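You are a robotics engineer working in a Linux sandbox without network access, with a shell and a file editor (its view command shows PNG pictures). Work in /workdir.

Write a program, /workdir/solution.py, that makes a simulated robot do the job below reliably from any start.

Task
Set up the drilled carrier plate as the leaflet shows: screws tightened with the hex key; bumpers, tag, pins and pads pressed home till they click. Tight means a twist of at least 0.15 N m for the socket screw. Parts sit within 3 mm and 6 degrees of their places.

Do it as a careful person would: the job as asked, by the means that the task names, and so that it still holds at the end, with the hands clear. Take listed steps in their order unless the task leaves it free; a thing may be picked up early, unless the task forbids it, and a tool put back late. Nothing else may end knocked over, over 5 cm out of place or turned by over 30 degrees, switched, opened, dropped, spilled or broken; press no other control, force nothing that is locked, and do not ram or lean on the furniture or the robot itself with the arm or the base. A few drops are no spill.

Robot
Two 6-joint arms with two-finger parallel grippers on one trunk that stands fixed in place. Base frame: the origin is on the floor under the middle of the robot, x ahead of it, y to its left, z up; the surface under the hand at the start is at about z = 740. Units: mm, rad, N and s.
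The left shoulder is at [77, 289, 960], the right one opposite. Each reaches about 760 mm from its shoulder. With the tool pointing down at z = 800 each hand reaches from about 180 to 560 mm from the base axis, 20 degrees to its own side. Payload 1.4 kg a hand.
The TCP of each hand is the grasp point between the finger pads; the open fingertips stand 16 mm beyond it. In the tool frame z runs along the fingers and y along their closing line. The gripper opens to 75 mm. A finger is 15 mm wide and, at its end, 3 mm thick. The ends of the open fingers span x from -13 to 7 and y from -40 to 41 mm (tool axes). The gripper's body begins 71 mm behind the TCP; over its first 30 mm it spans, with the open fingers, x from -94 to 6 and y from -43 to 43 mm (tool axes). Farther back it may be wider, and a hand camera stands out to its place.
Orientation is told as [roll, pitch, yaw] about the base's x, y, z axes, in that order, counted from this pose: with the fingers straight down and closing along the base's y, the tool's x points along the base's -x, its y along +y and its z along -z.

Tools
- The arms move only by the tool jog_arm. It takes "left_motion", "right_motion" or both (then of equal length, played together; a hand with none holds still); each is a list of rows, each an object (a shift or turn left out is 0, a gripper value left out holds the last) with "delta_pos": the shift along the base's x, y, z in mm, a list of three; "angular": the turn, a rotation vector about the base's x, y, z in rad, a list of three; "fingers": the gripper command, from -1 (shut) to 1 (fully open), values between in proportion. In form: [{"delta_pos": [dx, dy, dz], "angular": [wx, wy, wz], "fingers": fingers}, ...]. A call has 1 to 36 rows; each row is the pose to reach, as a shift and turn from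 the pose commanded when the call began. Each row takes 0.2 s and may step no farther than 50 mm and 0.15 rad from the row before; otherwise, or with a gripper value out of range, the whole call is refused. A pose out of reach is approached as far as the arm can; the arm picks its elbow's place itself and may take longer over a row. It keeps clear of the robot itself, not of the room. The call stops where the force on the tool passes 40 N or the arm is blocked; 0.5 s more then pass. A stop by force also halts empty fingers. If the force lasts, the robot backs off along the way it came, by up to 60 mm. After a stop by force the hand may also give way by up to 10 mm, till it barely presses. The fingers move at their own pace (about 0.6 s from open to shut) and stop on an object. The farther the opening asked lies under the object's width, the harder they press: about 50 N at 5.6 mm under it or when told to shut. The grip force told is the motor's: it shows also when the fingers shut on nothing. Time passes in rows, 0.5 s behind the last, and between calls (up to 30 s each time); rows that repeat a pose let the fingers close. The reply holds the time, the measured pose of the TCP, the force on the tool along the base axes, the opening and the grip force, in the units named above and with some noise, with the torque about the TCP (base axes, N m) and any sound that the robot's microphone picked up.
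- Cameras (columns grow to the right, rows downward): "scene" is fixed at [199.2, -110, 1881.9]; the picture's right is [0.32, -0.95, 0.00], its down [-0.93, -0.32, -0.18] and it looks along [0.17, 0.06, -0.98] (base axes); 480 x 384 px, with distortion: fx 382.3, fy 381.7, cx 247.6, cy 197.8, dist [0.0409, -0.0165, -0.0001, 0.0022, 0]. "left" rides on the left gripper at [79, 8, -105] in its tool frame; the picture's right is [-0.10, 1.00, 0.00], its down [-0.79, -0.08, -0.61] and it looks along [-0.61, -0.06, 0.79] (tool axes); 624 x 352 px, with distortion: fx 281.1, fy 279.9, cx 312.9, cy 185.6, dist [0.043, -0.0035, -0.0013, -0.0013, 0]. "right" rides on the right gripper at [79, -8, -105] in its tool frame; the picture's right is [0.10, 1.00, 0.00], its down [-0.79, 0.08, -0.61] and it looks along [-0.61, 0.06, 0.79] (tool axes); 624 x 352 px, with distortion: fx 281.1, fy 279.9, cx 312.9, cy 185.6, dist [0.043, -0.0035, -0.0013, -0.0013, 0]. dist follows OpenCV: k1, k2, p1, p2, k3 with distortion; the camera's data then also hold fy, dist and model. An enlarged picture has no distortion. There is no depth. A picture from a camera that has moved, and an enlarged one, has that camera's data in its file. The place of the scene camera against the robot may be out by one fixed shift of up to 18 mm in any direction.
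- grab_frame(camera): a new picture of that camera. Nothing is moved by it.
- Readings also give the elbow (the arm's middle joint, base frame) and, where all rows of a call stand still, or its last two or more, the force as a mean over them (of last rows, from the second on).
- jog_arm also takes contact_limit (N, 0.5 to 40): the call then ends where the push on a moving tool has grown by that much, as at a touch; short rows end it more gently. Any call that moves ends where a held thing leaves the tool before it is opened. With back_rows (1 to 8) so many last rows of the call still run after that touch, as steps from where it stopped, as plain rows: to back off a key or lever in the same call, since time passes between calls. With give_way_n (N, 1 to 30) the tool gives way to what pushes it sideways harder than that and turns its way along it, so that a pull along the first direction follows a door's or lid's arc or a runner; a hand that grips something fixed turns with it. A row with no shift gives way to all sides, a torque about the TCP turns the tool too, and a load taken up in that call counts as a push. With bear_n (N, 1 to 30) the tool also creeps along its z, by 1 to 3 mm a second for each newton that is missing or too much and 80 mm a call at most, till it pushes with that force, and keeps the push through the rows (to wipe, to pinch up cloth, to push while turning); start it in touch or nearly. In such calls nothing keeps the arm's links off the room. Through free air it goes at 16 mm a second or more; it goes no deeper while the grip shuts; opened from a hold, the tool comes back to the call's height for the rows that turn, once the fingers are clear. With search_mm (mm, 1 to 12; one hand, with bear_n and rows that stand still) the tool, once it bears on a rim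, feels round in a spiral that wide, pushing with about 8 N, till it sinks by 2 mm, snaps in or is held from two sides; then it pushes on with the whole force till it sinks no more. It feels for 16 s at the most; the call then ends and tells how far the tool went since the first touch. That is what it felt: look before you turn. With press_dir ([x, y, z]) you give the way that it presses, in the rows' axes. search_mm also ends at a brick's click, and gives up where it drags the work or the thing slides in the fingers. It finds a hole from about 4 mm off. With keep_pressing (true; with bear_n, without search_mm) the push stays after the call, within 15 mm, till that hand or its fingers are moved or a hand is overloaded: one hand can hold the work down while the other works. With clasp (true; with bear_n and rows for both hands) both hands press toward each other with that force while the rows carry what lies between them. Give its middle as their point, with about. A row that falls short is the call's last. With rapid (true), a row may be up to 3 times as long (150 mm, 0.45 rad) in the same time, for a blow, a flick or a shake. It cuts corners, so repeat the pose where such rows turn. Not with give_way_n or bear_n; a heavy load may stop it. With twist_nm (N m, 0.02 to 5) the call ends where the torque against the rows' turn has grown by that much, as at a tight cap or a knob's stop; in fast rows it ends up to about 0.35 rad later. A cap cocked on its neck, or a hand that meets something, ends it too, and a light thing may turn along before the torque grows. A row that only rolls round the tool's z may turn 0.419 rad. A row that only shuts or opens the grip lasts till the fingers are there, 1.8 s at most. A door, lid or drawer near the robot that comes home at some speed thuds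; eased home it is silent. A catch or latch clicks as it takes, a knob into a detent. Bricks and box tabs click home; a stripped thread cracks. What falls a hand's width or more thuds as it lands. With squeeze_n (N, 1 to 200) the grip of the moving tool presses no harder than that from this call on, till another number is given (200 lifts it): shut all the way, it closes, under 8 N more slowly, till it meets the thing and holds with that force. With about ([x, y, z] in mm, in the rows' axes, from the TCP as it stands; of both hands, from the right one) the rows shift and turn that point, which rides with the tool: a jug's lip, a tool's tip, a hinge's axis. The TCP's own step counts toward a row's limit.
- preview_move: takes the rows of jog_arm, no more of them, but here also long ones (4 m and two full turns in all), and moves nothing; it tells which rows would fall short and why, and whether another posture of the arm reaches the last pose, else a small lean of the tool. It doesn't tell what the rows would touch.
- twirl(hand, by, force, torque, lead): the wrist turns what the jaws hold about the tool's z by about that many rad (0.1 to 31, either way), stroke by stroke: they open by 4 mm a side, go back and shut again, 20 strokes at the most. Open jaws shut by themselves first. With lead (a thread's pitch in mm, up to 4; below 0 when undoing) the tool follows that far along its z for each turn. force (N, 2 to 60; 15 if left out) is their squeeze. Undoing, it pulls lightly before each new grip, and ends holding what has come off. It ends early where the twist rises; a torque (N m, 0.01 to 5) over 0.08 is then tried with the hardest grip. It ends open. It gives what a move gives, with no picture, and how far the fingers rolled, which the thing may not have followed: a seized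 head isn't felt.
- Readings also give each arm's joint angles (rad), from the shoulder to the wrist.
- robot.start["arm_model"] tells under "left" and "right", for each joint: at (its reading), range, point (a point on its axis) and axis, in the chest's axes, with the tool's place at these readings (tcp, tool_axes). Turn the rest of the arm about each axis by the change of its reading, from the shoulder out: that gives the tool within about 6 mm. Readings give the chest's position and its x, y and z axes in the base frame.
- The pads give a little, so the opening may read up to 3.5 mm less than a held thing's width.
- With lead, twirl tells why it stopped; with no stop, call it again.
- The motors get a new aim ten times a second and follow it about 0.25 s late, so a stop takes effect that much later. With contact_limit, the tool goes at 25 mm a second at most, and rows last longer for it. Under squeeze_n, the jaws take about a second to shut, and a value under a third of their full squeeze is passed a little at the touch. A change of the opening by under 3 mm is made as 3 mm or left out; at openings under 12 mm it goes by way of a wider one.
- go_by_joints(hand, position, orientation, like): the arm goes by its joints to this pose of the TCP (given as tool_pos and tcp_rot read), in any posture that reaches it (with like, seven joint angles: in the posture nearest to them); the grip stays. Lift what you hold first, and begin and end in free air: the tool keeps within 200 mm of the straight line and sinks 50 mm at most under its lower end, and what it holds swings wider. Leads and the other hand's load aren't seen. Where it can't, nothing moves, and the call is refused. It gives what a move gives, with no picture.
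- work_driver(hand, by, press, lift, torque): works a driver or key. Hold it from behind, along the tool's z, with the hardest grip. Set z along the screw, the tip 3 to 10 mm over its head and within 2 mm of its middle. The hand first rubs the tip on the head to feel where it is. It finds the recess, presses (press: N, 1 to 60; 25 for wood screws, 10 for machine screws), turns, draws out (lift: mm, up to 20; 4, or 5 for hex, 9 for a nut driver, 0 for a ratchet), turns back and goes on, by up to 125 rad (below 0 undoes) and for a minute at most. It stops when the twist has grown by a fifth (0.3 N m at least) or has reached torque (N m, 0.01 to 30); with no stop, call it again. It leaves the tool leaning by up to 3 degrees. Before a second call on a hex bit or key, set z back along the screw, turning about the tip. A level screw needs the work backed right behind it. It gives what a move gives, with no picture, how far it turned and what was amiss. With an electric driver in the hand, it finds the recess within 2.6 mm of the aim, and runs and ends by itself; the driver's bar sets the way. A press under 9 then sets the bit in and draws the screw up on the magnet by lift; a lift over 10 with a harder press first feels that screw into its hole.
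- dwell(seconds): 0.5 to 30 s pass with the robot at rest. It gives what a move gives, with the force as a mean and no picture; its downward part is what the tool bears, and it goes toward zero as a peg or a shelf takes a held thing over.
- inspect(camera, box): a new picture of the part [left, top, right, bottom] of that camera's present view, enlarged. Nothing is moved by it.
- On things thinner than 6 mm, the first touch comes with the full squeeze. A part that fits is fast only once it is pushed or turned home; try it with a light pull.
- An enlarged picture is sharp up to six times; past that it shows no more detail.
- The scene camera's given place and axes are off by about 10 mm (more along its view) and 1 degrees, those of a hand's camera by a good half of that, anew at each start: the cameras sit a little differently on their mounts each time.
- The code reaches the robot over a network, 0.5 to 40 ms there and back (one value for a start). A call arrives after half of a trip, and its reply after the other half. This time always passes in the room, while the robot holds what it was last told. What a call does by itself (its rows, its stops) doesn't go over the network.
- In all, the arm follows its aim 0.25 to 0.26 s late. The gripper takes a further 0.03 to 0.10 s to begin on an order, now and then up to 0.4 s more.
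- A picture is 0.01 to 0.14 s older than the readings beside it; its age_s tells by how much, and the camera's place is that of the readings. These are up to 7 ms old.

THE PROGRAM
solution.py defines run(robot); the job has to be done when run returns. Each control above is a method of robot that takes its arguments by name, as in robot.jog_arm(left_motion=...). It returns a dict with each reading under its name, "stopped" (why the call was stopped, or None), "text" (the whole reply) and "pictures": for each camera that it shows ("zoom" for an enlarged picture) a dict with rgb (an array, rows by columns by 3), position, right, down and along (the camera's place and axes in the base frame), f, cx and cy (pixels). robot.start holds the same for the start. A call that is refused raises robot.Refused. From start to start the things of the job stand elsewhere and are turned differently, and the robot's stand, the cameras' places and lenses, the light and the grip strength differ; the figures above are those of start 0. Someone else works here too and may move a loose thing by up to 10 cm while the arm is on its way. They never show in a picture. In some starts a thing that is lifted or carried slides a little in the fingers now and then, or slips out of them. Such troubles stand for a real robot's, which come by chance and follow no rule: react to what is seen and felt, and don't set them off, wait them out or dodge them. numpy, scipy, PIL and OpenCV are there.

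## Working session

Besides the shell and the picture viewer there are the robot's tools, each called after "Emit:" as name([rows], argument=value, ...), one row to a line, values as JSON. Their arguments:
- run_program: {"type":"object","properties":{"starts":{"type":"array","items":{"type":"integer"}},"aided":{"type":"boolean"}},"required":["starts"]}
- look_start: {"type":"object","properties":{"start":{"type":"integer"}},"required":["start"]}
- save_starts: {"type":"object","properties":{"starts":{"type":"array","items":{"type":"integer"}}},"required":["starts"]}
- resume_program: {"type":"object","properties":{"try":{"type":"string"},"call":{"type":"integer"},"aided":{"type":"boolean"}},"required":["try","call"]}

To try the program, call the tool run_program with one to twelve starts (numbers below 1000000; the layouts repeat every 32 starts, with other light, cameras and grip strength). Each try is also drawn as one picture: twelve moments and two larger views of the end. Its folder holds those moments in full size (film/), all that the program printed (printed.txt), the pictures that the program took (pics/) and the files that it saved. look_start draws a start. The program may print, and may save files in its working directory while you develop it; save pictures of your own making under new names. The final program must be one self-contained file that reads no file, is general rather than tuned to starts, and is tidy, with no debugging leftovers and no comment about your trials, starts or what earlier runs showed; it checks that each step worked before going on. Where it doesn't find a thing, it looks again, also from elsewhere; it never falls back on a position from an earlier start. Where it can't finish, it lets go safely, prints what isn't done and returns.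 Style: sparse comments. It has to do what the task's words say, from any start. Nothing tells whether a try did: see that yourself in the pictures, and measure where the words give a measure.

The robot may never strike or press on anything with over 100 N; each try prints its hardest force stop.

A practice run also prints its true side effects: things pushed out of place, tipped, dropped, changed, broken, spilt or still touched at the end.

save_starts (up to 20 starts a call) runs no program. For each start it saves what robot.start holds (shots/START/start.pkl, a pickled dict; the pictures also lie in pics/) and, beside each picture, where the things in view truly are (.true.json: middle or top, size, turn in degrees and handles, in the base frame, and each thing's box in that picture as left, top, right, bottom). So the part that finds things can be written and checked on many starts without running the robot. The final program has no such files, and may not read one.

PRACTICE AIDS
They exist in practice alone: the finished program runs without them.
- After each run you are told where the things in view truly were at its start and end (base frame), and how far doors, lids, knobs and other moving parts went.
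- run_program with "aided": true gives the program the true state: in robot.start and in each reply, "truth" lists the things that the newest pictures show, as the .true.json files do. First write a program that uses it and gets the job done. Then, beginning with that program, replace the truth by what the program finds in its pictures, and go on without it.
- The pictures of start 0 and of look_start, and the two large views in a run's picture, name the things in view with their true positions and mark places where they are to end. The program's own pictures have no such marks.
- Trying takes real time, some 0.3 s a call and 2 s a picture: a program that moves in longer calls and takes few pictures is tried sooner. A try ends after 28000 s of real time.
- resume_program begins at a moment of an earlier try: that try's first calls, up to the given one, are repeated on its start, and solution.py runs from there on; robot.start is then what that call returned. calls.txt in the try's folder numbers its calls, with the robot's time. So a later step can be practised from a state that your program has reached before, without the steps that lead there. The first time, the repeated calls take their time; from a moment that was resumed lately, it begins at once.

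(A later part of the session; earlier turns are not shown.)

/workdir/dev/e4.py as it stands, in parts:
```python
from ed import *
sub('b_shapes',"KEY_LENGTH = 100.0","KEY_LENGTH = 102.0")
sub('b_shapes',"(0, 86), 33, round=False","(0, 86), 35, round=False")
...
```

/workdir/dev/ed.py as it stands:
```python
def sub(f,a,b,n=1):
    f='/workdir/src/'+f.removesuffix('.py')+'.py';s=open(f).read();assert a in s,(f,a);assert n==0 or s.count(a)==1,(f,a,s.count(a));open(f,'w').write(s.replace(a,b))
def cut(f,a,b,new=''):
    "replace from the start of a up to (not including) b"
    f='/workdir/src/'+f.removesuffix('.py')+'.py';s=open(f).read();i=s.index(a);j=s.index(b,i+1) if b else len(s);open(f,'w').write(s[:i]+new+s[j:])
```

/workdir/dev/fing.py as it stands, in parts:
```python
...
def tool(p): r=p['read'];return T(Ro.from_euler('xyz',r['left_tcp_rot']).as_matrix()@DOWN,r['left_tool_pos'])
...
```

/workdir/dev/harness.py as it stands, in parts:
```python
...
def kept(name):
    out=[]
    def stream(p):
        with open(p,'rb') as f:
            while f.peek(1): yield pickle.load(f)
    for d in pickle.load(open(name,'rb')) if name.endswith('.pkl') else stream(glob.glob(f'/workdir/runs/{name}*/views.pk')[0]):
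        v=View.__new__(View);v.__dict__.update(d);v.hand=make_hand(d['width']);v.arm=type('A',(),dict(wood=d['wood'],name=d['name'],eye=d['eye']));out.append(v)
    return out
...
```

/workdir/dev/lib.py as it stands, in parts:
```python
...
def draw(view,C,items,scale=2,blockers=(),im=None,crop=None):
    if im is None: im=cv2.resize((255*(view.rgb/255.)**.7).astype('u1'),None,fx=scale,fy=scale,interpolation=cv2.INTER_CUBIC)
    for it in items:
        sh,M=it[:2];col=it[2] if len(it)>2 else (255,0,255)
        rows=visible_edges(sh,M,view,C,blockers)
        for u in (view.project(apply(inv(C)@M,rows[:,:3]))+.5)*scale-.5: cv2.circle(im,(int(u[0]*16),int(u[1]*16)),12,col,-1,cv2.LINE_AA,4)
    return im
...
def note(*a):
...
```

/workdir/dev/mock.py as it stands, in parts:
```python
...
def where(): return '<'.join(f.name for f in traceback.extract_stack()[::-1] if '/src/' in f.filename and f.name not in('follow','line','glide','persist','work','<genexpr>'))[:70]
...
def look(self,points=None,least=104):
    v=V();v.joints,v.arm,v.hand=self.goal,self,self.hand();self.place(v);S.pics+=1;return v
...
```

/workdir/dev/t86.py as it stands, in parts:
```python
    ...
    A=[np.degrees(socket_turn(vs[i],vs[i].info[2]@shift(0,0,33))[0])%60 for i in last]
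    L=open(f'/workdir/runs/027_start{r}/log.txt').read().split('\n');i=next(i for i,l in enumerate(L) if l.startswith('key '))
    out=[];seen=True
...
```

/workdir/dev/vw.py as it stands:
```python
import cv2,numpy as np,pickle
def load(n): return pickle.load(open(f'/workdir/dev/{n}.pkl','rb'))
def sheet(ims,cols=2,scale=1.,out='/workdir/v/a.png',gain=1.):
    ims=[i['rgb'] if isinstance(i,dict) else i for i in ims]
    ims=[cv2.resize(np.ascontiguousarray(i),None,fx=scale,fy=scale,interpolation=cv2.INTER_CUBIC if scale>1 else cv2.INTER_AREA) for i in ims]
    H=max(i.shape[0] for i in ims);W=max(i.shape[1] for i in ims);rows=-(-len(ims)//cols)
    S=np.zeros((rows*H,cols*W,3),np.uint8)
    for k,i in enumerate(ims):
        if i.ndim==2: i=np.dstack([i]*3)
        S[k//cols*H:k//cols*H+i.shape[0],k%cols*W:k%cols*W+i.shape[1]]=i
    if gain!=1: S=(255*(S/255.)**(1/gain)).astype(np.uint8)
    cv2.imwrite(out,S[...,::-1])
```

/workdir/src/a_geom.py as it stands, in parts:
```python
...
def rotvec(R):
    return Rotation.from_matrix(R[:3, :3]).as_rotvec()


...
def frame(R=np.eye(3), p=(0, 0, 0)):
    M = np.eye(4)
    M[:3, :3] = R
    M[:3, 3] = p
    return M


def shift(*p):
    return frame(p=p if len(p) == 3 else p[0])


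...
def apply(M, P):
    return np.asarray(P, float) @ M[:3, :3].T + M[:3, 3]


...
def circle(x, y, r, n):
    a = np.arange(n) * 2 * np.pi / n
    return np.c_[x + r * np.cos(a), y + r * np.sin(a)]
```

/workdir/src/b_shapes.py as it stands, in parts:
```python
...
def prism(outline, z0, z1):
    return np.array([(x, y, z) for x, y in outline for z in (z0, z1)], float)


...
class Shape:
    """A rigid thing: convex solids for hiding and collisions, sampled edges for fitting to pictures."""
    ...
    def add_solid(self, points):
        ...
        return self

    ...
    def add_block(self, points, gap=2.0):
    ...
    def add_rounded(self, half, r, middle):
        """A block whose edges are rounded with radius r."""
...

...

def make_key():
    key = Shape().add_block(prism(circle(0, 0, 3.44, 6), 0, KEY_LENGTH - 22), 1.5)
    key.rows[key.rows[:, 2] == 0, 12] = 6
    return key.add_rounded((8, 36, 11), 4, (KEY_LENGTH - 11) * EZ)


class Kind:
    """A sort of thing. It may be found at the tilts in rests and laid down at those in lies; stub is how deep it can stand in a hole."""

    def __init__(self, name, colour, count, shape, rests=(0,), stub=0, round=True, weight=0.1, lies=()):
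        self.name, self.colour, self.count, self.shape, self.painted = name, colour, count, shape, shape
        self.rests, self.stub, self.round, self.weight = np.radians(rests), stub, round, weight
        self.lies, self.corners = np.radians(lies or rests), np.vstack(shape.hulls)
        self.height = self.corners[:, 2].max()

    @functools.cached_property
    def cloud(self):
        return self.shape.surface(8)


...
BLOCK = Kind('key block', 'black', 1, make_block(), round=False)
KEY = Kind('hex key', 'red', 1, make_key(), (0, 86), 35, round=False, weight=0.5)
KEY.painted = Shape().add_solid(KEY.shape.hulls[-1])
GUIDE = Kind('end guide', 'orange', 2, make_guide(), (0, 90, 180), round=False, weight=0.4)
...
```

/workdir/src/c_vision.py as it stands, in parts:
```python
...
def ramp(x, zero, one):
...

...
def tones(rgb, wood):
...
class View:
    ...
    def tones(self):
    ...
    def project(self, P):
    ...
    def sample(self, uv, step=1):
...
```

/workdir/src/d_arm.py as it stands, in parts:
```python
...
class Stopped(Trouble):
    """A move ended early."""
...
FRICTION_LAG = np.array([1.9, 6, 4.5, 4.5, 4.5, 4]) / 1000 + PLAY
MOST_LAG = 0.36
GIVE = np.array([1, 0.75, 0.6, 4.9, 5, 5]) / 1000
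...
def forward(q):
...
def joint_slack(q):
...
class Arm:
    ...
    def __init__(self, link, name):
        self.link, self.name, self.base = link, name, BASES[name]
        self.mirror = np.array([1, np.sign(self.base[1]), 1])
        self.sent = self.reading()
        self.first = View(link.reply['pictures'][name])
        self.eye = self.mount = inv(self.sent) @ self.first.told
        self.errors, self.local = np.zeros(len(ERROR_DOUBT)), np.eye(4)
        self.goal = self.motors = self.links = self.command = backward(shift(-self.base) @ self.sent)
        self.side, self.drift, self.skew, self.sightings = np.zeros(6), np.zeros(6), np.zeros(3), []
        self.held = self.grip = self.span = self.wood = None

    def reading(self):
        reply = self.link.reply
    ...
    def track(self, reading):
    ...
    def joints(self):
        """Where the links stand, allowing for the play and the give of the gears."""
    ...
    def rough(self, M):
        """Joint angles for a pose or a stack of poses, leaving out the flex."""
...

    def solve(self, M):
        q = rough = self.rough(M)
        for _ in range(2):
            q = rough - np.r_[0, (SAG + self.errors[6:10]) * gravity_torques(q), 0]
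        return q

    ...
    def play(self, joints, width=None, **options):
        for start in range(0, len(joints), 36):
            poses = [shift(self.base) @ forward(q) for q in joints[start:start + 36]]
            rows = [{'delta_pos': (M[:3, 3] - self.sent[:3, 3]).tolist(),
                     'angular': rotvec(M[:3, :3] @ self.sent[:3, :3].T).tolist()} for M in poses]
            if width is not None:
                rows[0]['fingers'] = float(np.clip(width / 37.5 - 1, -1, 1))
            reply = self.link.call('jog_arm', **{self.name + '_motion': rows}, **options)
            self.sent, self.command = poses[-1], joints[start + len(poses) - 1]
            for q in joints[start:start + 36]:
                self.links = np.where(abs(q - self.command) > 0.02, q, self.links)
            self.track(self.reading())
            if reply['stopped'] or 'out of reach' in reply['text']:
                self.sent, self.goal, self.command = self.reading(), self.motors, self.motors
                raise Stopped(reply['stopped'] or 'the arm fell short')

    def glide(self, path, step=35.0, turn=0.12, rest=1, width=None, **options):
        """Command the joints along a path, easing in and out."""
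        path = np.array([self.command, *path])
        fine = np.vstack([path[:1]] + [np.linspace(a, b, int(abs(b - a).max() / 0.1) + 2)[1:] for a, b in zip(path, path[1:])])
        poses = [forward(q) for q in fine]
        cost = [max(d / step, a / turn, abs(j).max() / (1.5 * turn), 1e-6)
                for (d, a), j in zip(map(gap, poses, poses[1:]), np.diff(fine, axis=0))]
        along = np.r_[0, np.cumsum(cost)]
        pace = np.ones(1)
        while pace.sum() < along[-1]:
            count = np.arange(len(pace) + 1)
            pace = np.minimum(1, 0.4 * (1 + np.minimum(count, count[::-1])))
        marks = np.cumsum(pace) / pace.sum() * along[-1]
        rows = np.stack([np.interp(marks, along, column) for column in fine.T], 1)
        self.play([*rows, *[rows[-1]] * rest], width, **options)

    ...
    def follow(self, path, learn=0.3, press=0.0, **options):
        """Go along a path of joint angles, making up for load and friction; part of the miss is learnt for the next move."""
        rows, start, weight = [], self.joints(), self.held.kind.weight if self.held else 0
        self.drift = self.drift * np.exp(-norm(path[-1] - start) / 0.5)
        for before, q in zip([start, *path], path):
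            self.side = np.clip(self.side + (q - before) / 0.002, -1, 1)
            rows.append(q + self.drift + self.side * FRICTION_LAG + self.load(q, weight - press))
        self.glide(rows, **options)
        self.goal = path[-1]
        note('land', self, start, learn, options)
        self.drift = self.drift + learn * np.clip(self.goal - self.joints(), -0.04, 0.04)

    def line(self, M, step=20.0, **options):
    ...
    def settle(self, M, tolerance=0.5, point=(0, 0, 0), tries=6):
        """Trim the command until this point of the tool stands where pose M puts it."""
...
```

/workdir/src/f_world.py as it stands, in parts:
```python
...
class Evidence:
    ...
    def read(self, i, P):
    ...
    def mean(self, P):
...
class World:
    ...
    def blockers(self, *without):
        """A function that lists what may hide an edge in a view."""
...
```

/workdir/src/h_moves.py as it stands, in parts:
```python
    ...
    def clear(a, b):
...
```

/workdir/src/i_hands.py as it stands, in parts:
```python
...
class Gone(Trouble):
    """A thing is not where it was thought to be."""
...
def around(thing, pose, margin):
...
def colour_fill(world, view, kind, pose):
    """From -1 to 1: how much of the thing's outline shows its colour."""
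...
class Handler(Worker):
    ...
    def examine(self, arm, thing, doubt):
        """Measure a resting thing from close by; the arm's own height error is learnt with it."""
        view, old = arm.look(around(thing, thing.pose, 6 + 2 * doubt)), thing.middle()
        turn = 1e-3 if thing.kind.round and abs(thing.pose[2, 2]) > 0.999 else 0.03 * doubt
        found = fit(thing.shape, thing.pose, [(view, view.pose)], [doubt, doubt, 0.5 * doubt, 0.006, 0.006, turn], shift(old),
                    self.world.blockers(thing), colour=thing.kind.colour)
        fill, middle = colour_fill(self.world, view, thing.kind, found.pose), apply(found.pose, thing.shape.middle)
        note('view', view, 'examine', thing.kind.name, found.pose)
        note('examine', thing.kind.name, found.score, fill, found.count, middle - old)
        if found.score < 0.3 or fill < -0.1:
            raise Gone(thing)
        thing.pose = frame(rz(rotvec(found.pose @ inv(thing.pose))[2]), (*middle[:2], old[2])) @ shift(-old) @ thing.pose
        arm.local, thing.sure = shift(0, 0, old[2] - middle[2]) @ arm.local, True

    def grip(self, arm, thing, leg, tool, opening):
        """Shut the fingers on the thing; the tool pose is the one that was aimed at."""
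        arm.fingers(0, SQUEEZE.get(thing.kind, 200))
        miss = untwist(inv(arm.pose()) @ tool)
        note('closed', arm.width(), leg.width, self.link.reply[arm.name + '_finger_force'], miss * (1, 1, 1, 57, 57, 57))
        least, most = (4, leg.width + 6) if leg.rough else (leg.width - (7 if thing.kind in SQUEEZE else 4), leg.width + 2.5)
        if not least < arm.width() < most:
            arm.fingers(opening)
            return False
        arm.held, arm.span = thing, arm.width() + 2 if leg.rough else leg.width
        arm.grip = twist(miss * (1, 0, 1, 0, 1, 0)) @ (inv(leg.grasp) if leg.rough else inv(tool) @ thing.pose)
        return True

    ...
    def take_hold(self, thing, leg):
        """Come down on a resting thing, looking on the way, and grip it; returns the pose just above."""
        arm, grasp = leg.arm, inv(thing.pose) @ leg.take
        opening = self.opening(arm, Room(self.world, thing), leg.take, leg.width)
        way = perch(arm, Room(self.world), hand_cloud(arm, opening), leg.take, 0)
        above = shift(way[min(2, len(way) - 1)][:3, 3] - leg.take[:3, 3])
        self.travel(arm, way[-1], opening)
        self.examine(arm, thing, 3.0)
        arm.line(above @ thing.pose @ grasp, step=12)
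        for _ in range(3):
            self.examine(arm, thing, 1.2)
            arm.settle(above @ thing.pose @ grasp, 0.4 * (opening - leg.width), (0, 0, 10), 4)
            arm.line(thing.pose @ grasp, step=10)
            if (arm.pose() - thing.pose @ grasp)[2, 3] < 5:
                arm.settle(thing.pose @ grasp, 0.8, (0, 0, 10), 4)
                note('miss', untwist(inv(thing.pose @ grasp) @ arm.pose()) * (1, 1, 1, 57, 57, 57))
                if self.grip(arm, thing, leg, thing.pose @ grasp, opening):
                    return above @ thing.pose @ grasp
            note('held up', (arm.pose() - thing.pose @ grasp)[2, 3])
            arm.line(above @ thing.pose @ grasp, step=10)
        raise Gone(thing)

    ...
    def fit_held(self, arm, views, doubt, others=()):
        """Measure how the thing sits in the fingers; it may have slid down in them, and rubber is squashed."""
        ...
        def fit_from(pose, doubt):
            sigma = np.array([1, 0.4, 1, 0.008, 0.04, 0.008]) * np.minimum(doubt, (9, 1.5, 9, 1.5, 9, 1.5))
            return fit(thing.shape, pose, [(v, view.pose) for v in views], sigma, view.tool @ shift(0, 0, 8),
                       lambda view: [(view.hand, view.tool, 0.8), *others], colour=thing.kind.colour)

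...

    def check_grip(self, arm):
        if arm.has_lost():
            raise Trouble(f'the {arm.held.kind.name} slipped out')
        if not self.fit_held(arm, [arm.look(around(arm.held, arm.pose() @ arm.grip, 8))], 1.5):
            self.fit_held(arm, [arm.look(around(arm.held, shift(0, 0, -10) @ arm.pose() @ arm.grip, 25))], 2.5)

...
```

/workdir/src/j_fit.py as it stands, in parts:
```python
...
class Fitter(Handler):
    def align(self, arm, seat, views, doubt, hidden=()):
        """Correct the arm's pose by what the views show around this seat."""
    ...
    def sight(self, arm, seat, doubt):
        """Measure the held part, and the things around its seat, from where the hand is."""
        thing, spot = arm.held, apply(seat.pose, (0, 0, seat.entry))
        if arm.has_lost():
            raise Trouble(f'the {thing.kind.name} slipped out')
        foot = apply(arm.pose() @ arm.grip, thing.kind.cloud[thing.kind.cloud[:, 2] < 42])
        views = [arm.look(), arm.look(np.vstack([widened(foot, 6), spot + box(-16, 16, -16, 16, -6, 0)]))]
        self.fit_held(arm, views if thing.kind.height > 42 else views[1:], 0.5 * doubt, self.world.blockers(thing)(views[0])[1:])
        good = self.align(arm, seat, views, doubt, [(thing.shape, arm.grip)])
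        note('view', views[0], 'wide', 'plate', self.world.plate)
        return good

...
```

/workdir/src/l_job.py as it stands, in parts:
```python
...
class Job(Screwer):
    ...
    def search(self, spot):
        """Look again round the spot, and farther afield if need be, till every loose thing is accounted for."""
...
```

```bash
cd /workdir; cat dev/harness.py | cut -c1-240 | head -90; grep -c . runs/027_start73/log.txt; cut -d' ' -f1 runs/027_start73/log.txt | sort | uniq -c | sort -rn | head -12
```

```text
import lib,io
from lib import *
KINDS={k.name:k for k in (LEAFLET,TRAY,RACK,BLOCK,KEY,*PARTS,Kind('plate','steel',1,PLATE))}
class P(pickle.Pickler):
    def persistent_id(s,o):
        if isinstance(o,Kind) and o.name in KINDS: return ('k',o.name)
        if isinstance(o,Shape):
            for k in KINDS.values():
                if o is k.shape: return ('s',k.name)
        if isinstance(o,Spy): return ('r','')
class U(pickle.Unpickler):
    def persistent_load(s,i): return KINDS[i[1]] if i[0]=='k' else KINDS[i[1]].shape if i[0]=='s' else s.robot
class Abort(BaseException): pass
LIMIT=[1e9]
class Spy:
    def __init__(s,robot): s.robot,s.start,s.Refused,s.n,s.log=robot,robot.start,robot.Refused,0,open('log.txt','w');NOTEFILE[0]=s.log;s.t=0
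    def __getattr__(s,name):
        def f(**a):
            if s.t>LIMIT[0]: raise Abort()
            t0=time.time();r=getattr(s.robot,name)(**a);s.n+=1;s.t=r.get('t',s.t)
            extra=r['text'] if name not in('jog_arm','inspect','grab_frame') or r.get('stopped') or any(w in r['text'].lower() for w in('click','thud','crack','heard','sound','short')) else ''
            extra=' | '.join(l for l in extra.split('\n') if not l.startswith(('left_','right_','chest','t:')) and 'joints allow a turn' not in l)
            if r.get('stopped'): print('STOPTEXT',r['text'],file=s.log)
            print(s.n,name,r.get('t'),f'w{time.time()-t0:.1f} c{time.process_time():.0f}',{k:(len(v) if 'motion' in k else v) for k,v in a.items()},extra[:400],file=s.log,flush=True);return r
        return f
def startno(): return int(os.getcwd().split('start')[-1].split('_')[0])
def checkpoint(job,tag=''):
    spy=job.link.robot;os.makedirs('/workdir/dev/ck',exist_ok=True)
    job.link.reply={k:v for k,v in job.link.reply.items() if k not in('pictures','truth')}
    with open(f"/workdir/dev/ck/{startno()}_{job.link.reply['t']:.1f}.pkl",'wb') as f: P(f).dump((job,spy.n))
    print(f"CK {tag} call {spy.n} t {job.link.reply['t']:.1f} cpu {time.process_time():.0f}",file=spy.log,flush=True)
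def load_ck(path,robot=None):
    with open(path,'rb') as f: u=U(f);u.robot=robot;o=u.load()
    return o
def restore(robot):
    spy=Spy(robot)
    if robot.start['t']==0: return None,spy
    c=min(glob.glob(f'/workdir/dev/ck/{startno()}_*.pkl'),key=lambda p:(round(abs(float(p.split('_')[-1][:-4])-robot.start['t']),1),-os.path.getmtime(p)))
    job,spy.n=load_ck(c,spy);[a.__dict__.setdefault(k,np.zeros(6)) for a in job.arms for k in ('drift','side')];print('resumed',os.path.basename(c),'at',robot.start['t']);job.link.reply=robot.start if 'left_tool_pos' in robot.start else job
    return job,spy
def keep(views,name):
    pickle.dump([{k:v for k,v in w.__dict__.items() if k not in('arm','hand','tones')}|dict(name=w.arm.name,eye=w.arm.eye,wood=w.arm.wood,width=2*w.hand.hulls[0][0,1]) for w in views],open(name,'wb'))
def kept(name):
    out=[]
    def stream(p):
        with open(p,'rb') as f:
            while f.peek(1): yield pickle.load(f)
    for d in pickle.load(open(name,'rb')) if name.endswith('.pkl') else stream(glob.glob(f'/workdir/runs/{name}*/views.pk')[0]):
        v=View.__new__(View);v.__dict__.update(d);v.hand=make_hand(d['width']);v.arm=type('A',(),dict(wood=d['wood'],name=d['name'],eye=d['eye']));out.append(v)
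    return out
def check_world(W,n):
    G=inv(gauge(W.plate));msg=[]
    for t in truth(n):
        k=TRUE[t['name']];c=[(norm(apply(G,x.middle())-t['centre']),i,x) for i,x in enumerate(W.all(k))]
        if not c or min(c)[0]>8: msg.append(f"MISS {k.name} {t['centre']} {min(c)[0] if c else 0:.0f}");continue
        e,_,x=min(c);tilt=np.degrees(angle(x.pose[:3,2],EZ))
        if abs(tilt-t['tilt'])>9: msg.append(f"tilt {k.name} {tilt:.0f}/{t['tilt']}")
        elif k is GUIDE and abs(wrap(heading((G@x.pose)[:3,0])-np.radians(t['yaw'])))>.15: msg.append(f"yaw {np.degrees(heading((G@x.pose)[:3,0])):.0f}/{t['yaw']}")
    return msg+[f'count {k.name} {len(W.all(k))}' for k in (LEAFLET,TRAY,RACK,BLOCK,KEY,*PARTS) if len(W.all(k))!=k.count]
3258
    107 held
    106 push
    103 plate
     68 turn
     57 doubtful
     49 examine
     42 slid
     42 =====
     34 trouble
     34 touch
     34 settled
     34 miss
```

```bash
cd /workdir/dev; export OMP_NUM_THREADS=1 OPENBLAS_NUM_THREADS=1; cat > t87.py <<'E'
from harness import *
rows=[]
for r in (92,80,94,68,78,85,74,65,67,90,73,75):
    for v in kept(f'027_start{r}'):
        s=1 if v.arm.name=='right' else -1
        if s*v.joints[0]>.85: rows.append((round(s*v.joints[0],2),r,v.arm.name[0],*v.joints[1:4].round(1),v.info[0],v.info[1]))
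seen=set()
for x in sorted(rows,reverse=True):
    k=(x[1],x[2],round(x[0]*25),x[7])
    if k not in seen: seen.add(k);print(*x,end=' ; ')
E
python t87.py | cut -c1-3500
```

```text
1.16 74 r 1.2 -1.0 -0.5 examine thick pin ; 1.14 94 r 1.1 -0.4 -1.5 held thick pin ; 1.13 74 r 1.1 -0.7 -1.0 wide plate ; 1.13 74 r 1.1 -0.7 -1.0 held bumper ; 1.13 73 r 1.0 -0.5 -0.8 wide plate ; 1.13 73 r 1.0 -0.5 -0.8 held bumper ; 1.12 74 r 1.0 -0.6 -0.8 held pad ; 1.11 92 r 1.0 -0.2 -0.7 wide plate ; 1.11 92 r 1.0 -0.2 -0.7 seated tag ; 1.11 74 l 1.0 -0.3 -0.7 seated screw ; 1.11 65 r 0.8 0.3 -1.6 examine screw ; 1.1 92 l 1.1 -0.4 -0.4 examine screw ; 1.1 74 l 1.0 -0.2 -0.7 wide plate ; 1.1 73 l 1.2 -0.7 -0.4 held gold post ; 1.09 94 r 1.2 -0.8 -0.3 examine screw ; 1.08 92 l 1.2 -0.7 -0.3 held screw ; 1.08 85 r 0.8 0.2 -1.8 held screw ; 1.08 73 r 1.0 -0.5 -0.4 examine gold post ; 1.07 73 r 1.0 -0.2 -1.4 examine tag ; 1.07 65 l 1.1 -0.5 -0.8 held pad ; 1.06 73 r 0.9 -0.3 -1.3 examine tag ; 1.05 94 r 1.1 -0.7 -0.8 wide plate ; 1.05 94 r 1.1 -0.7 -0.8 held bumper ; 1.05 92 r 1.2 -0.9 -0.5 held black post ; 1.05 92 l 0.9 0.0 -0.5 examine screw ; 1.04 74 l 0.8 -0.1 -0.8 held screw ; 1.03 85 l 1.1 -0.7 -0.5 held pad ; 1.02 73 r 0.2 1.2 -2.7 offered gold post ; 1.01 74 r 0.7 0.0 -1.0 seated gold post ; 1.01 74 r 0.6 0.0 -1.1 wide plate ; 1.01 73 l 0.9 -0.3 -0.5 held thick pin ; 0.99 85 r 0.6 0.6 -1.8 held bumper ; 0.98 92 l 1.0 -0.8 -0.6 wide plate ; 0.98 92 l 1.0 -0.8 -0.6 held hex key ; 0.98 68 r 1.0 -0.5 -0.8 wide plate ; 0.98 68 r 1.0 -0.5 -0.8 held bumper ; 0.98 67 r 1.0 -0.4 -1.0 wide plate ; 0.98 67 r 1.0 -0.4 -1.0 held bumper ; 0.97 94 r 0.9 -0.2 -0.8 wide plate ; 0.97 94 r 0.9 -0.2 -0.8 held thick pin ; 0.97 85 l 0.6 0.5 -1.5 held thick pin ; 0.97 80 r 1.2 -0.7 -1.0 held end guide ; 0.97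 68 l 1.0 -0.3 -0.5 held screw ; 0.96 92 l 0.9 -0.3 -0.6 examine bumper ; 0.96 85 r 1.1 -0.6 -1.1 seated bumper ; 0.96 85 r 1.1 -0.6 -1.2 wide plate ; 0.96 73 r 0.4 1.1 -2.8 offered gold post ; 0.95 94 l 1.0 -0.5 -0.5 held pad ; 0.95 75 r 0.6 0.5 -1.7 held pad ; 0.95 74 r 1.0 -0.7 -0.4 wide plate ; 0.95 74 r 1.0 -0.7 -0.4 seated pad ; 0.94 90 r 1.2 -0.9 -0.8 wide plate ; 0.94 90 r 1.2 -0.9 -0.8 held bumper ; 0.94 90 l 0.7 -0.3 -0.7 examine thick pin ; 0.93 73 r 0.4 1.0 -2.7 meeting gold post ; 0.93 68 l 1.0 -0.8 -0.6 wide plate ; 0.93 68 l 1.0 -0.8 -0.6 held hex key ; 0.92 92 r 0.7 0.1 -1.1 examine screw ; 0.92 80 l 1.2 -0.7 -0.6 wide plate ; 0.92 80 l 1.2 -0.7 -0.6 seated screw ; 0.92 80 l 0.7 0.2 -1.7 examine pad ; 0.92 78 l 1.1 -0.6 -0.5 held bumper ; 0.92 67 l 1.1 -0.7 -0.5 held end guide ; 0.91 94 r 0.8 -0.2 -1.0 wide plate ; 0.91 94 r 0.8 -0.2 -1.0 seated tag ; 0.91 74 l -0.1 0.8 -2.0 offered thick pin ; 0.91 67 r 0.6 0.4 -1.5 examine screw ; 0.9 92 l 0.8 -0.3 -1.1 wide plate ; 0.9 92 l 0.8 -0.3 -1.1 held hex key ; 0.9 80 l 0.7 0.2 -1.7 examine pad ; 0.9 73 r 1.2 -1.0 -0.6 wide plate ; 0.9 73 r 1.2 -1.0 -0.6 seated end guide ; 0.9 65 l 1.1 -0.9 -1.0 wide plate ; 0.9 65 l 1.1 -0.9 -1.0 held hex key ; 0.89 94 l 1.0 -0.8 -0.4 wide plate ; 0.89 94 l 1.0 -0.8 -0.4 held hex key ; 0.89 80 r 1.3 -1.0 -1.1 wide plate ; 0.89 80 r 1.3 -1.0 -1.1 held screw ; 0.89 80 r 0.8 0.2 -0.9 held pad ; 0.89 67 l 0.9 -0.3 -0.7 held pad ; 0.88 90 l 1.1 -0.7 -0.5 held end guide ; 0.88 90 l 0.7 0.1 -1.0 held pad ; 0.87 75 r 1.2 -0.9 -1.0 wide plate ; 0.87 75 r 1.2 -0.9 -1.0 held bumper ; 0.87 73 l 1.0 -0.9 -0.2 wide plate ; 0.87 73 l 1.0 -0.9 -0.2 held hex key ; 0.87 68 l 0.8 -0.4 -1.1 wide plate ; 0.87 68 l 0.8 -0.4 -1.1 held hex key ; 0.87 65 r 1.1 -0.7 -0.3 held end guide ; 0.87 65 r 1.0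 -0.4 -0.8 wide plate ; 0.87 65 r 1.0 -0.4 -0.8 seated bumper ; 0.86 94 l 0.6 0
```

```bash
cd /workdir/dev; cp -r ../src ../src_027; cat ed.py; grep -n "COLOURS" ../src/c_vision.py | head -5; sed -n 4,42p ../src/c_vision.py; grep -n "joint_slack(arm.rough\|joint_slack(self.rough" ../src/*.py | cut -c1-170
```

```text
def sub(f,a,b,n=1):
    f='/workdir/src/'+f.removesuffix('.py')+'.py';s=open(f).read();assert a in s,(f,a);assert n==0 or s.count(a)==1,(f,a,s.count(a));open(f,'w').write(s.replace(a,b))
def cut(f,a,b,new=''):
    "replace from the start of a up to (not including) b"
    f='/workdir/src/'+f.removesuffix('.py')+'.py';s=open(f).read();i=s.index(a);j=s.index(b,i+1) if b else len(s);open(f,'w').write(s[:i]+new+s[j:])
24:COLOURS = make_colours()
134:        like = COLOURS[colour].take(tones(line, view.arm.wood))
def ramp(x, zero, one):
    return np.clip((x - zero) / (one - zero), 0, 1)


def make_colours():
    """How well each tone fits each colour. A tone is log red/green, log blue/green and log green, counted from the bench's."""
    u, v, light = (np.indices(TONE_COUNT).reshape(3, -1).T * TONE_STEP + TONE_LOW).T
    grey = ramp(v - u, 0.15, 0.4) * ramp(u, -0.7, -0.58) * ramp(v, 0, 0.1)
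    return {'wood': ramp(np.hypot(u, v), 0.22, 0.12) * ramp(light, -1.1, -0.8),
            'green': ramp(-u - 1.5 * np.maximum(v, 0), 0.35, 0.7),
            'blue': ramp(v, 0.5, 0.62) * ramp(u, -0.5, -0.62),
            'red': ramp(u, 0.5, 0.75) * ramp(v, -0.25, -0.1),
            'orange': ramp(u, 0.16, 0.27) * ramp(v, -0.1, -0.26),
            'brass': ramp(v, -0.22, -0.42) * ramp(abs(u + 0.05), 0.37, 0.27),
            'black': ramp(light - 0.5 * (v - u), -0.7, -1.0) * ramp(abs(u + 0.15), 0.55, 0.4) * ramp(v, -0.3, -0.15),
            'steel': grey * ramp(light, -1.0, -0.75) * (1 - 0.55 * ramp(light, 0.25, 0.45)),
            'pale': grey * ramp(light, -0.7, -0.4)}


TONE_LOW, TONE_STEP, TONE_COUNT = np.float32([-1.2, -0.9, -2.0]), np.float32([0.05, 0.05, 0.085]), (44, 40, 34)
COLOURS = make_colours()


def tones(rgb, wood):
    mix = np.float32([[1, -1, 0], [0, -1, 1], [0, 1, 0]])
    cells = cv2.transform(cv2.log(rgb + 3), np.c_[mix, -mix @ wood - TONE_LOW] / TONE_STEP[:, None]) + 0.5
    u, v, light = (np.uint16(cells[..., i].clip(0, count - 1)) for i, count in enumerate(TONE_COUNT))
    return (u * TONE_COUNT[1] + v) * TONE_COUNT[2] + light


def find_wood(views):
    """The log colour of the bench in one camera's pictures."""
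    logs = np.log(np.vstack([view.blurred(1)[::5, ::5].reshape(-1, 3) for view in views]) + 3)
    wood = np.array([0.15, 0, -0.27])
    for _ in range(2):
        off = logs - wood
        wood = np.median(logs[norm(off - off[:, 1:2], axis=1) < 0.13], axis=0)
    return np.float32(wood)

../src/g_plan.py:75:    slack = joint_slack(arm.rough(tools))
../src/g_plan.py:76:    return np.where((slack > 0.13) & (joint_slack(arm.rough(shift(0, 0, 30) @ tools)) > 0.05), 4 * np.maximum(0.42 - slack, 0), np.inf)
../src/g_plan.py:290:    slack = np.minimum(joint_slack(arm.rough(tools)), joint_slack(arm.rough(tools @ shift(0, 0, -45))) + 0.1)
../src/h_moves.py:30:            if joint_slack(arm.rough(up)) > 0.08 and room.lack(up[None], cloud)[0] <= max(0, room.lack(M[None], cloud)[0]):
../src/h_moves.py:99:            if (joint_slack(arm.rough(M)) > 0.2 and 900 < M[2, 3] < 990 and 250 < M[0, 3] < plate[0, 3] + 30
../src/h_moves.py:151:                good = (joint_slack(arm.rough(tools)) > 0.2) & (tools[:, 2, 3] > 880) & (tools[:, 1, 3] * np.sign(arm.base[1]) > -130)
../src/j_fit.py:90:            if joint_slack(arm.rough(deepest)) < 0.03 or room.lack(deepest[None], hand_cloud(arm, arm.span))[0] > 1:
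../src/k_screws.py:11:    good = (joint_slack(arm.rough(tools)) > 0.12) & (joint_slack(arm.rough(shift(0, 0, 20) @ tools)) > 0.04)
```

```bash
cd /workdir/dev; cat > e1.py <<'E'
from ed import *
import re,glob
# shapes
cut('b_shapes','def make_key():','class Kind:','''def make_shaft(length):
    shaft = Shape().add_block(prism(circle(0, 0, 3.44, 6), 0, length), 1)
    shaft.rows = shaft.rows[shaft.rows[:, 2] < length]
    shaft.rows[shaft.rows[:, 2] == 0, 12] = 4
    return shaft


def add_handle(shape):
    return shape.add_rounded((8, 36, 11), 4, (KEY_LENGTH - 11) * EZ)


''')
sub('b_shapes',"make_key(), (0, 86)","add_handle(make_shaft(KEY_LENGTH - 22)), (0, 86)")
sub('b_shapes',"KEY.painted = Shape().add_solid(KEY.shape.hulls[-1])","KEY.painted, KEY_TIP = add_handle(Shape()), make_shaft(12)")
sub('c_vision',"""    return {'wood'""","""    black = ramp(light - 0.5 * (v - u), -0.7, -1.0) * ramp(abs(u + 0.15), 0.55, 0.4) * ramp(v, -0.3, -0.15)
    return {'black': black, 'bright': 1 - black,
            'wood'""")
sub('c_vision',"""            'black': ramp(light - 0.5 * (v - u), -0.7, -1.0) * ramp(abs(u + 0.15), 0.55, 0.4) * ramp(v, -0.3, -0.15),\n""","")
# arm
for f in glob.glob('../src/*.py'):
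    s=open(f).read();t=s
    while 'joint_slack(arm.rough(' in t:
        i=t.index('joint_slack(arm.rough(');j=i+len('joint_slack(arm.rough(');d=1;k=j
        while d: d+={'(':1,')':-1}.get(t[k],0);k+=1
        assert t[k]==')';t=t[:i]+'arm.slack('+t[j:k]+t[k+1:]
    if t!=s: open(f,'w').write(t)
sub('d_arm',"MOST_LAG = 0.36","MOST_LAG, MOST_INWARD = 0.36, 1.07")
sub('d_arm',"""    def solve(self, M):""",'''    def slack(self, M):
        """How far the joints are from their limits, and the arm from the robot's body, in these poses."""
        q = self.rough(M)
        return np.minimum(joint_slack(q), 2 * (MOST_INWARD + self.mirror[1] * q[..., 0]))

    def solve(self, M):''')
sub('d_arm',"        self.held = self.grip = self.span = self.wood = None\n","        self.held = self.grip = self.span = self.wood = None\n        self.adrift = False\n")
cut('d_arm',"            self.sent, self.command = poses[-1]","    def glide(",'''            short = re.search(r'out of reach.*?row (\\d+)', reply['text'])
            done = joints[start:start + (int(short[1]) if short else 36)]
            self.rebase(done[-1])
            for q in done:
                self.links = np.where(abs(q - self.command) > 0.02, q, self.links)
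            self.track(self.reading())
            if reply['stopped']:
                self.rebase(self.motors)
            if reply['stopped'] or short:
                self.goal, self.adrift = self.motors, True
                raise Stopped(reply['stopped'] or 'the arm fell short')

    def rebase(self, command):
        """Take these joint angles to be the ones that the robot is commanded to."""
        self.command, self.sent = command, shift(self.base) @ forward(command)

''')
sub('d_arm',"""        self.drift = self.drift + learn * np.clip(self.goal - self.joints(), -0.04, 0.04)
""","""        miss = np.clip(self.goal - self.joints(), -0.06, 0.06)
        if learn and (self.adrift or norm(self.goal - start) > 0.3):
            far = self.adrift or gap(forward(self.goal), forward(self.joints()))[0] > 6
            self.rebase(self.command - (0.9 if far else 0.4) * miss)
            self.adrift = False
        else:
            self.drift = self.drift + learn * miss
""")
# hands
cut('i_hands',"        view, old = arm.look(around(thing, thing.pose, 6 + 2 * doubt))","    def grip(self",'''        view, spot = arm.look(around(thing, thing.pose, 6 + 2 * doubt)), thing.kind.painted.middle
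        old, upright = apply(thing.pose, spot), abs(thing.pose[2, 2]) > 0.98
        leaning = upright and thing.kind is KEY
        turns = [0.04 if leaning else 0.006] * 2 + [1e-3 if thing.kind.round and abs(thing.pose[2, 2]) > 0.999 else 0.03 * doubt]
        found = fit(thing.shape, thing.pose, [(view, view.pose)], [doubt, doubt, 0.5 * doubt, *turns], shift(old),
                    self.world.blockers(thing), colour=thing.kind.colour)
        fill, middle = colour_fill(self.world, view, thing.kind, found.pose), apply(found.pose, spot)
        note('view', view, 'examine', thing.kind.name, found.pose)
        note('examine', thing.kind.name, found.score, fill, found.count, middle - old, np.degrees(found.pose[:2, 2]))
        if found.score < 0.3 and fill < 0.6 or fill < -0.1:
            raise Gone(thing)
        turn = rotvec(found.pose @ inv(thing.pose)) * (leaning, leaning, 1)
        thing.pose = frame(rot(turn), (*middle[:2], old[2])) @ shift(-old) @ thing.pose
        arm.local, thing.sure = shift(0, 0, old[2] - middle[2]) @ arm.local, True

''')
sub('i_hands',"""        for _ in range(3):
            self.examine(arm, thing, 1.2)
            arm.settle(above @ thing.pose @ grasp, 0.4 * (opening - leg.width), (0, 0, 10), 4)
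            arm.line(thing.pose @ grasp, step=10)
            if (arm.pose() - thing.pose @ grasp)[2, 3] < 5:
""","""        for aside in (0, 0, 1.5, -1.5):
            self.examine(arm, thing, 1.2)
            arm.settle(above @ thing.pose @ grasp @ shift(0, aside, 0), 0.4 * (opening - leg.width), (0, 0, 10), 4)
            arm.line(thing.pose @ grasp @ shift(0, aside, 0), step=10)
            if (arm.pose() - thing.pose @ grasp)[2, 3] < 5:
""")
sub('i_hands',"""            sigma = np.array([1, 0.4, 1, 0.008, 0.04, 0.008]) * np.minimum(doubt, (9, 1.5, 9, 1.5, 9, 1.5))
            return fit(thing.shape, pose,""","""            sigma = np.array([1, 0.4, 1, 0.008, 0.003 if thing.kind is KEY else 0.04, 0.008]) * np.minimum(doubt, (9, 1.5, 9, 1.5, 9, 1.5))
            return fit(thing.kind.painted, pose,""")
sub('i_hands',"""    def check_grip(self, arm):""",'''    def find_tip(self, arm, view, doubt):
        """Measure how far the key's tip has swung about the handle."""
        pose = view.tool @ arm.grip
        handle = pose @ shift(KEY.painted.middle)

        def merit(found):
            uv = view.project(apply(inv(view.pose) @ found.pose, np.outer(np.arange(1, 11), EZ)))
            black = COLOURS['black'].take(tones(view.sample(uv[:, None]), view.arm.wood)).mean()
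            return found.score * min(1, found.count / 25) - 0.3 * black - 0.02 * gap(found.pose, pose)[0] / doubt

        found = max((fit(KEY_TIP, handle @ frame(ry(0.04 * step)) @ inv(handle) @ pose, [(view, view.pose)],
                         [0.01, 0.01, 0.01, 0.012, 0.025, 0.01], handle, colour='bright') for step in range(-int(doubt ** 2), int(doubt ** 2) + 1)), key=merit)
        note('tip', found.score, found.count, merit(found), apply(inv(pose), found.pose[:3, 3]))
        note('view', view, 'tip', 'hex key', found.pose)
        if merit(found) > 0.25:
            arm.grip = inv(view.tool) @ found.pose

    def check_grip(self, arm):''')
sub('j_fit',"""        good = self.align(arm, seat, views, doubt, [(thing.shape, arm.grip)])
""","""        if thing.kind is KEY:
            self.find_tip(arm, views[1], min(doubt, 2))
        good = self.align(arm, seat, views, doubt, [(thing.shape, arm.grip)])
""")
E
python e1.py; grep -n "arm.slack" ../src/*.py | cut -c1-190; cat lib.py | cut -c1-200 | head -40
```

```text
../src/g_plan.py:75:    slack = arm.slack(tools)
../src/g_plan.py:76:    return np.where((slack > 0.13) & (arm.slack(shift(0, 0, 30) @ tools) > 0.05), 4 * np.maximum(0.42 - slack, 0), np.inf)
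../src/g_plan.py:290:    slack = np.minimum(arm.slack(tools), arm.slack(tools @ shift(0, 0, -45)) + 0.1)
../src/h_moves.py:30:            if arm.slack(up) > 0.08 and room.lack(up[None], cloud)[0] <= max(0, room.lack(M[None], cloud)[0]):
../src/h_moves.py:99:            if (arm.slack(M) > 0.2 and 900 < M[2, 3] < 990 and 250 < M[0, 3] < plate[0, 3] + 30
../src/h_moves.py:151:                good = (arm.slack(tools) > 0.2) & (tools[:, 2, 3] > 880) & (tools[:, 1, 3] * np.sign(arm.base[1]) > -130)
../src/j_fit.py:92:            if arm.slack(deepest) < 0.03 or room.lack(deepest[None], hand_cloud(arm, arm.span))[0] > 1:
../src/k_screws.py:11:    good = (arm.slack(tools) > 0.12) & (arm.slack(shift(0, 0, 20) @ tools) > 0.04)
import glob,os,pickle,time,json,sys
for _f in sorted(glob.glob('/workdir/src/*.py')): exec(compile(open(_f).read(),_f,'exec'))
from vw import sheet,load
np.set_printoptions(precision=2,suppress=True,linewidth=200)
def draw(view,C,items,scale=2,blockers=(),im=None,crop=None):
    if im is None: im=cv2.resize((255*(view.rgb/255.)**.7).astype('u1'),None,fx=scale,fy=scale,interpolation=cv2.INTER_CUBIC)
    for it in items:
        sh,M=it[:2];col=it[2] if len(it)>2 else (255,0,255)
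        rows=visible_edges(sh,M,view,C,blockers)
        for u in (view.project(apply(inv(C)@M,rows[:,:3]))+.5)*scale-.5: cv2.circle(im,(int(u[0]*16),int(u[1]*16)),12,col,-1,cv2.LINE_AA,4)
    return im
def readtool(r,h): return frame(Rotation.from_euler('xyz',r[h+'_tcp_rot']).as_matrix()@DOWN,r[h+'_tool_pos'])
class FakeRobot:
    class Refused(Exception): pass
    def __init__(s,n): s.start=pickle.load(open(f'/workdir/shots/{n%32}/start.pkl','rb'))
def load_survey(n,drop=(0,9,10,19)):
    d=pickle.load(open(f'/workdir/dev/sv/{n}.pkl','rb'));link=Link(FakeRobot(n));arms=[Arm(link,h) for h in BASES];views=[]
    for a in arms: a.eye,a.mount=d['eye'][a.name]
    for i,v in enumerate(d['views']):
        if i in drop: continue
        T=v['told'];w=View(dict(rgb=v['rgb'],f=v['f'][0],fy=v['f'][1],cx=v['c'][0]+.5,cy=v['c'][1]+.5,dist=v['dist'],right=T[:3,0],down=T[:3,1],along=T[:3,2],position=T[:3,3]));w.joints,w.tag,w.name=v
    if "errors" in d and len(d["errors"][0])==len(ERROR_DOUBT):
        for a,e in zip(arms,d['errors']): a.errors=e
        for w in views: w.arm.place(w)
    return arms,views,d
def truth(n):
    T=[]
    for c in ('scene','left','right'):
        for t in json.load(open(f'/workdir/shots/{n%32}/pics/000_{c}.true.json'))['things']:
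            if not any(u['name']==t['name'] and u['centre']==t['centre'] for u in T): T.append(t)
    return T
LAYOUTS=[n for n in range(32) if os.path.exists(f'/workdir/dev/sv/{n}.pkl')]
def ortho(views,plate,z,x0,x1,y0,y1,res,grid=50):
    X,Y=np.meshgrid(np.arange(x1,x0,-1/res),np.arange(y1,y0,-1/res),indexing='ij')
    P=apply(plate,np.stack([X,Y,0*X+z-768],-1));out=np.zeros((*X.shape,3),'u1');best=np.zeros(X.shape)
    for v in views:
        Q=apply(inv(v.pose),P);uv=v.project(Q);m=np.zeros(v.size[::-1],'u1')
        for h in v.hand.hulls[:5]: cv2.fillConvexPoly(m,cv2.convexHull(v.project(apply(inv(v.pose)@v.tool,h)).astype('i4')),1)
        m=cv2.dilate(m,np.ones((9,9),'u1'))
        d=P-v.pose[:3,3];w=(-d[...,2]/norm(d,axis=-1))*(Q[...,2]>20)*v.inside(uv,2)*(1-cv2.remap(m,uv.astype('f4'),None,cv2.INTER_NEAREST))
```

```bash
cd /workdir/dev; export OMP_NUM_THREADS=1 OPENBLAS_NUM_THREADS=1; sed -n 40,70p lib.py | grep -n "note" -A8 | cut -c1-220; cat > t88.py <<'E'
from harness import *
import lib
LOG=[]
lib.note=lambda *a:LOG.append(a)
class A:
    held=KEY;span=72
    def width(s): return 69.5
ims=[]
for r in map(int,sys.argv[1:]):
    vs=kept(f'027_start{r}');idx=[i for i,v in enumerate(vs) if v.info[1]=='hex key' and v.info[0]=='held']
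    lean=np.radians(float(next(l for l in open(f'/workdir/runs/027_start{r}/log.txt') if l.startswith('key ')).split()[2]))
    R=ry(-lean)@DOWN;g=inv(frame(R,(KEY_LENGTH-11)*EZ-R@(-1.5,0,7.5)));arm=A();arm.grip=g;H=Handler.__new__(Handler)
    print('\n==',r,round(np.degrees(lean)));n=0
    for i in idx[:16]:
        v=vs[i];LOG.clear()
        if i+1<len(vs) and vs[i+1].info[0]=='wide':
            w=vs[i+1];w.pose,w.tool=v.pose,v.tool;doubt=2 if n==0 else 1;n+=1
            H.fit_held(arm,[w,v],.5*doubt);H.find_tip(arm,v,doubt)
        else: H.fit_held(arm,[v],1.5)
        h=next(l for l in LOG if l[0]=='held');t=next((l for l in LOG if l[0]=='tip'),None)
        d=inv(g)@arm.grip
        print(i,f"h{h[2]:.2f}{'S' if any(l[0]=='slid' for l in LOG) else ''}",(apply(d,(0,0,91))-(0,0,91)).round(1),f't{t[1]:.2f}/{t[2]}/{t[3]:.2f}' if t else '',d[:3,3].round(1),end=' | ' if n%2 else '\n') if n<7 or n>13 else 0
        if t and n in(1,2,5,9):
            M=v.tool@arm.grip;im=np.ascontiguousarray((255*(v.rgb/255.)**.7).astype('u1'));im=draw(v,v.pose,[(KEY_TIP,M)],1,[],im=im)
            u=v.project(apply(inv(v.pose),M[:3,3])).astype(int);im=np.pad(im,((75,175),(75,175),(0,0)),mode='edge')[max(u[1],0):max(u[1],0)+150,u[0]:u[0]+150].copy()
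            if im.shape[:2]==(150,150): cv2.putText(im,f'{r}:{i} {t[3]:.2f}',(2,14),0,.5,(255,255,0));ims.append(im)
sheet(ims,8,1)
E
python t88.py 92 80 94 68 78 85 74 65 67 90 73 75 | sed 's/  */ /g'
```

```text
20:def note(*a):
21-    if a[0]=='land':
22-        m=a[1];LANDS.append(dict(name=m.name,start=a[2],free=a[3],options=a[4],goal=m.goal,side=m.side.copy(),command=m.command,motors=m.motors,joints=m.joints(),drift=m.drift.copy(),held=m.held and m.held.kind.name,u
23-    elif a[0]=='hook': [h(*a[1:]) for h in HOOKS]
24-    elif a[0]=='view':
25-        v=a[1];v.info=a[2:];v.local=v.arm.local;VIEWS.append(None)
26-        if NOTEFILE[0] is not sys.stdout:
27-            print(f'[v{len(VIEWS)-1} {a[2]}]',file=NOTEFILE[0])
28-            with open('views.pk','ab') as f: pickle.dump(packed(v),f)

== 92 39Traceback (most recent call last):
  File "/workdir/dev/t88.py", line 19, in <module>
    else: H.fit_held(arm,[v],1.5)
          ~~~~~~~~~~^^^^^^^^^^^^^
  File "/workdir/src/i_hands.py", line 103, in fit_held
    narrow = min(1, (arm.width() + 1.1) / arm.span) if thing.kind is BUMPER else 1
                                                       ^^^^^^^^^^
AttributeError: 'Kind' object has no attribute 'kind'
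```

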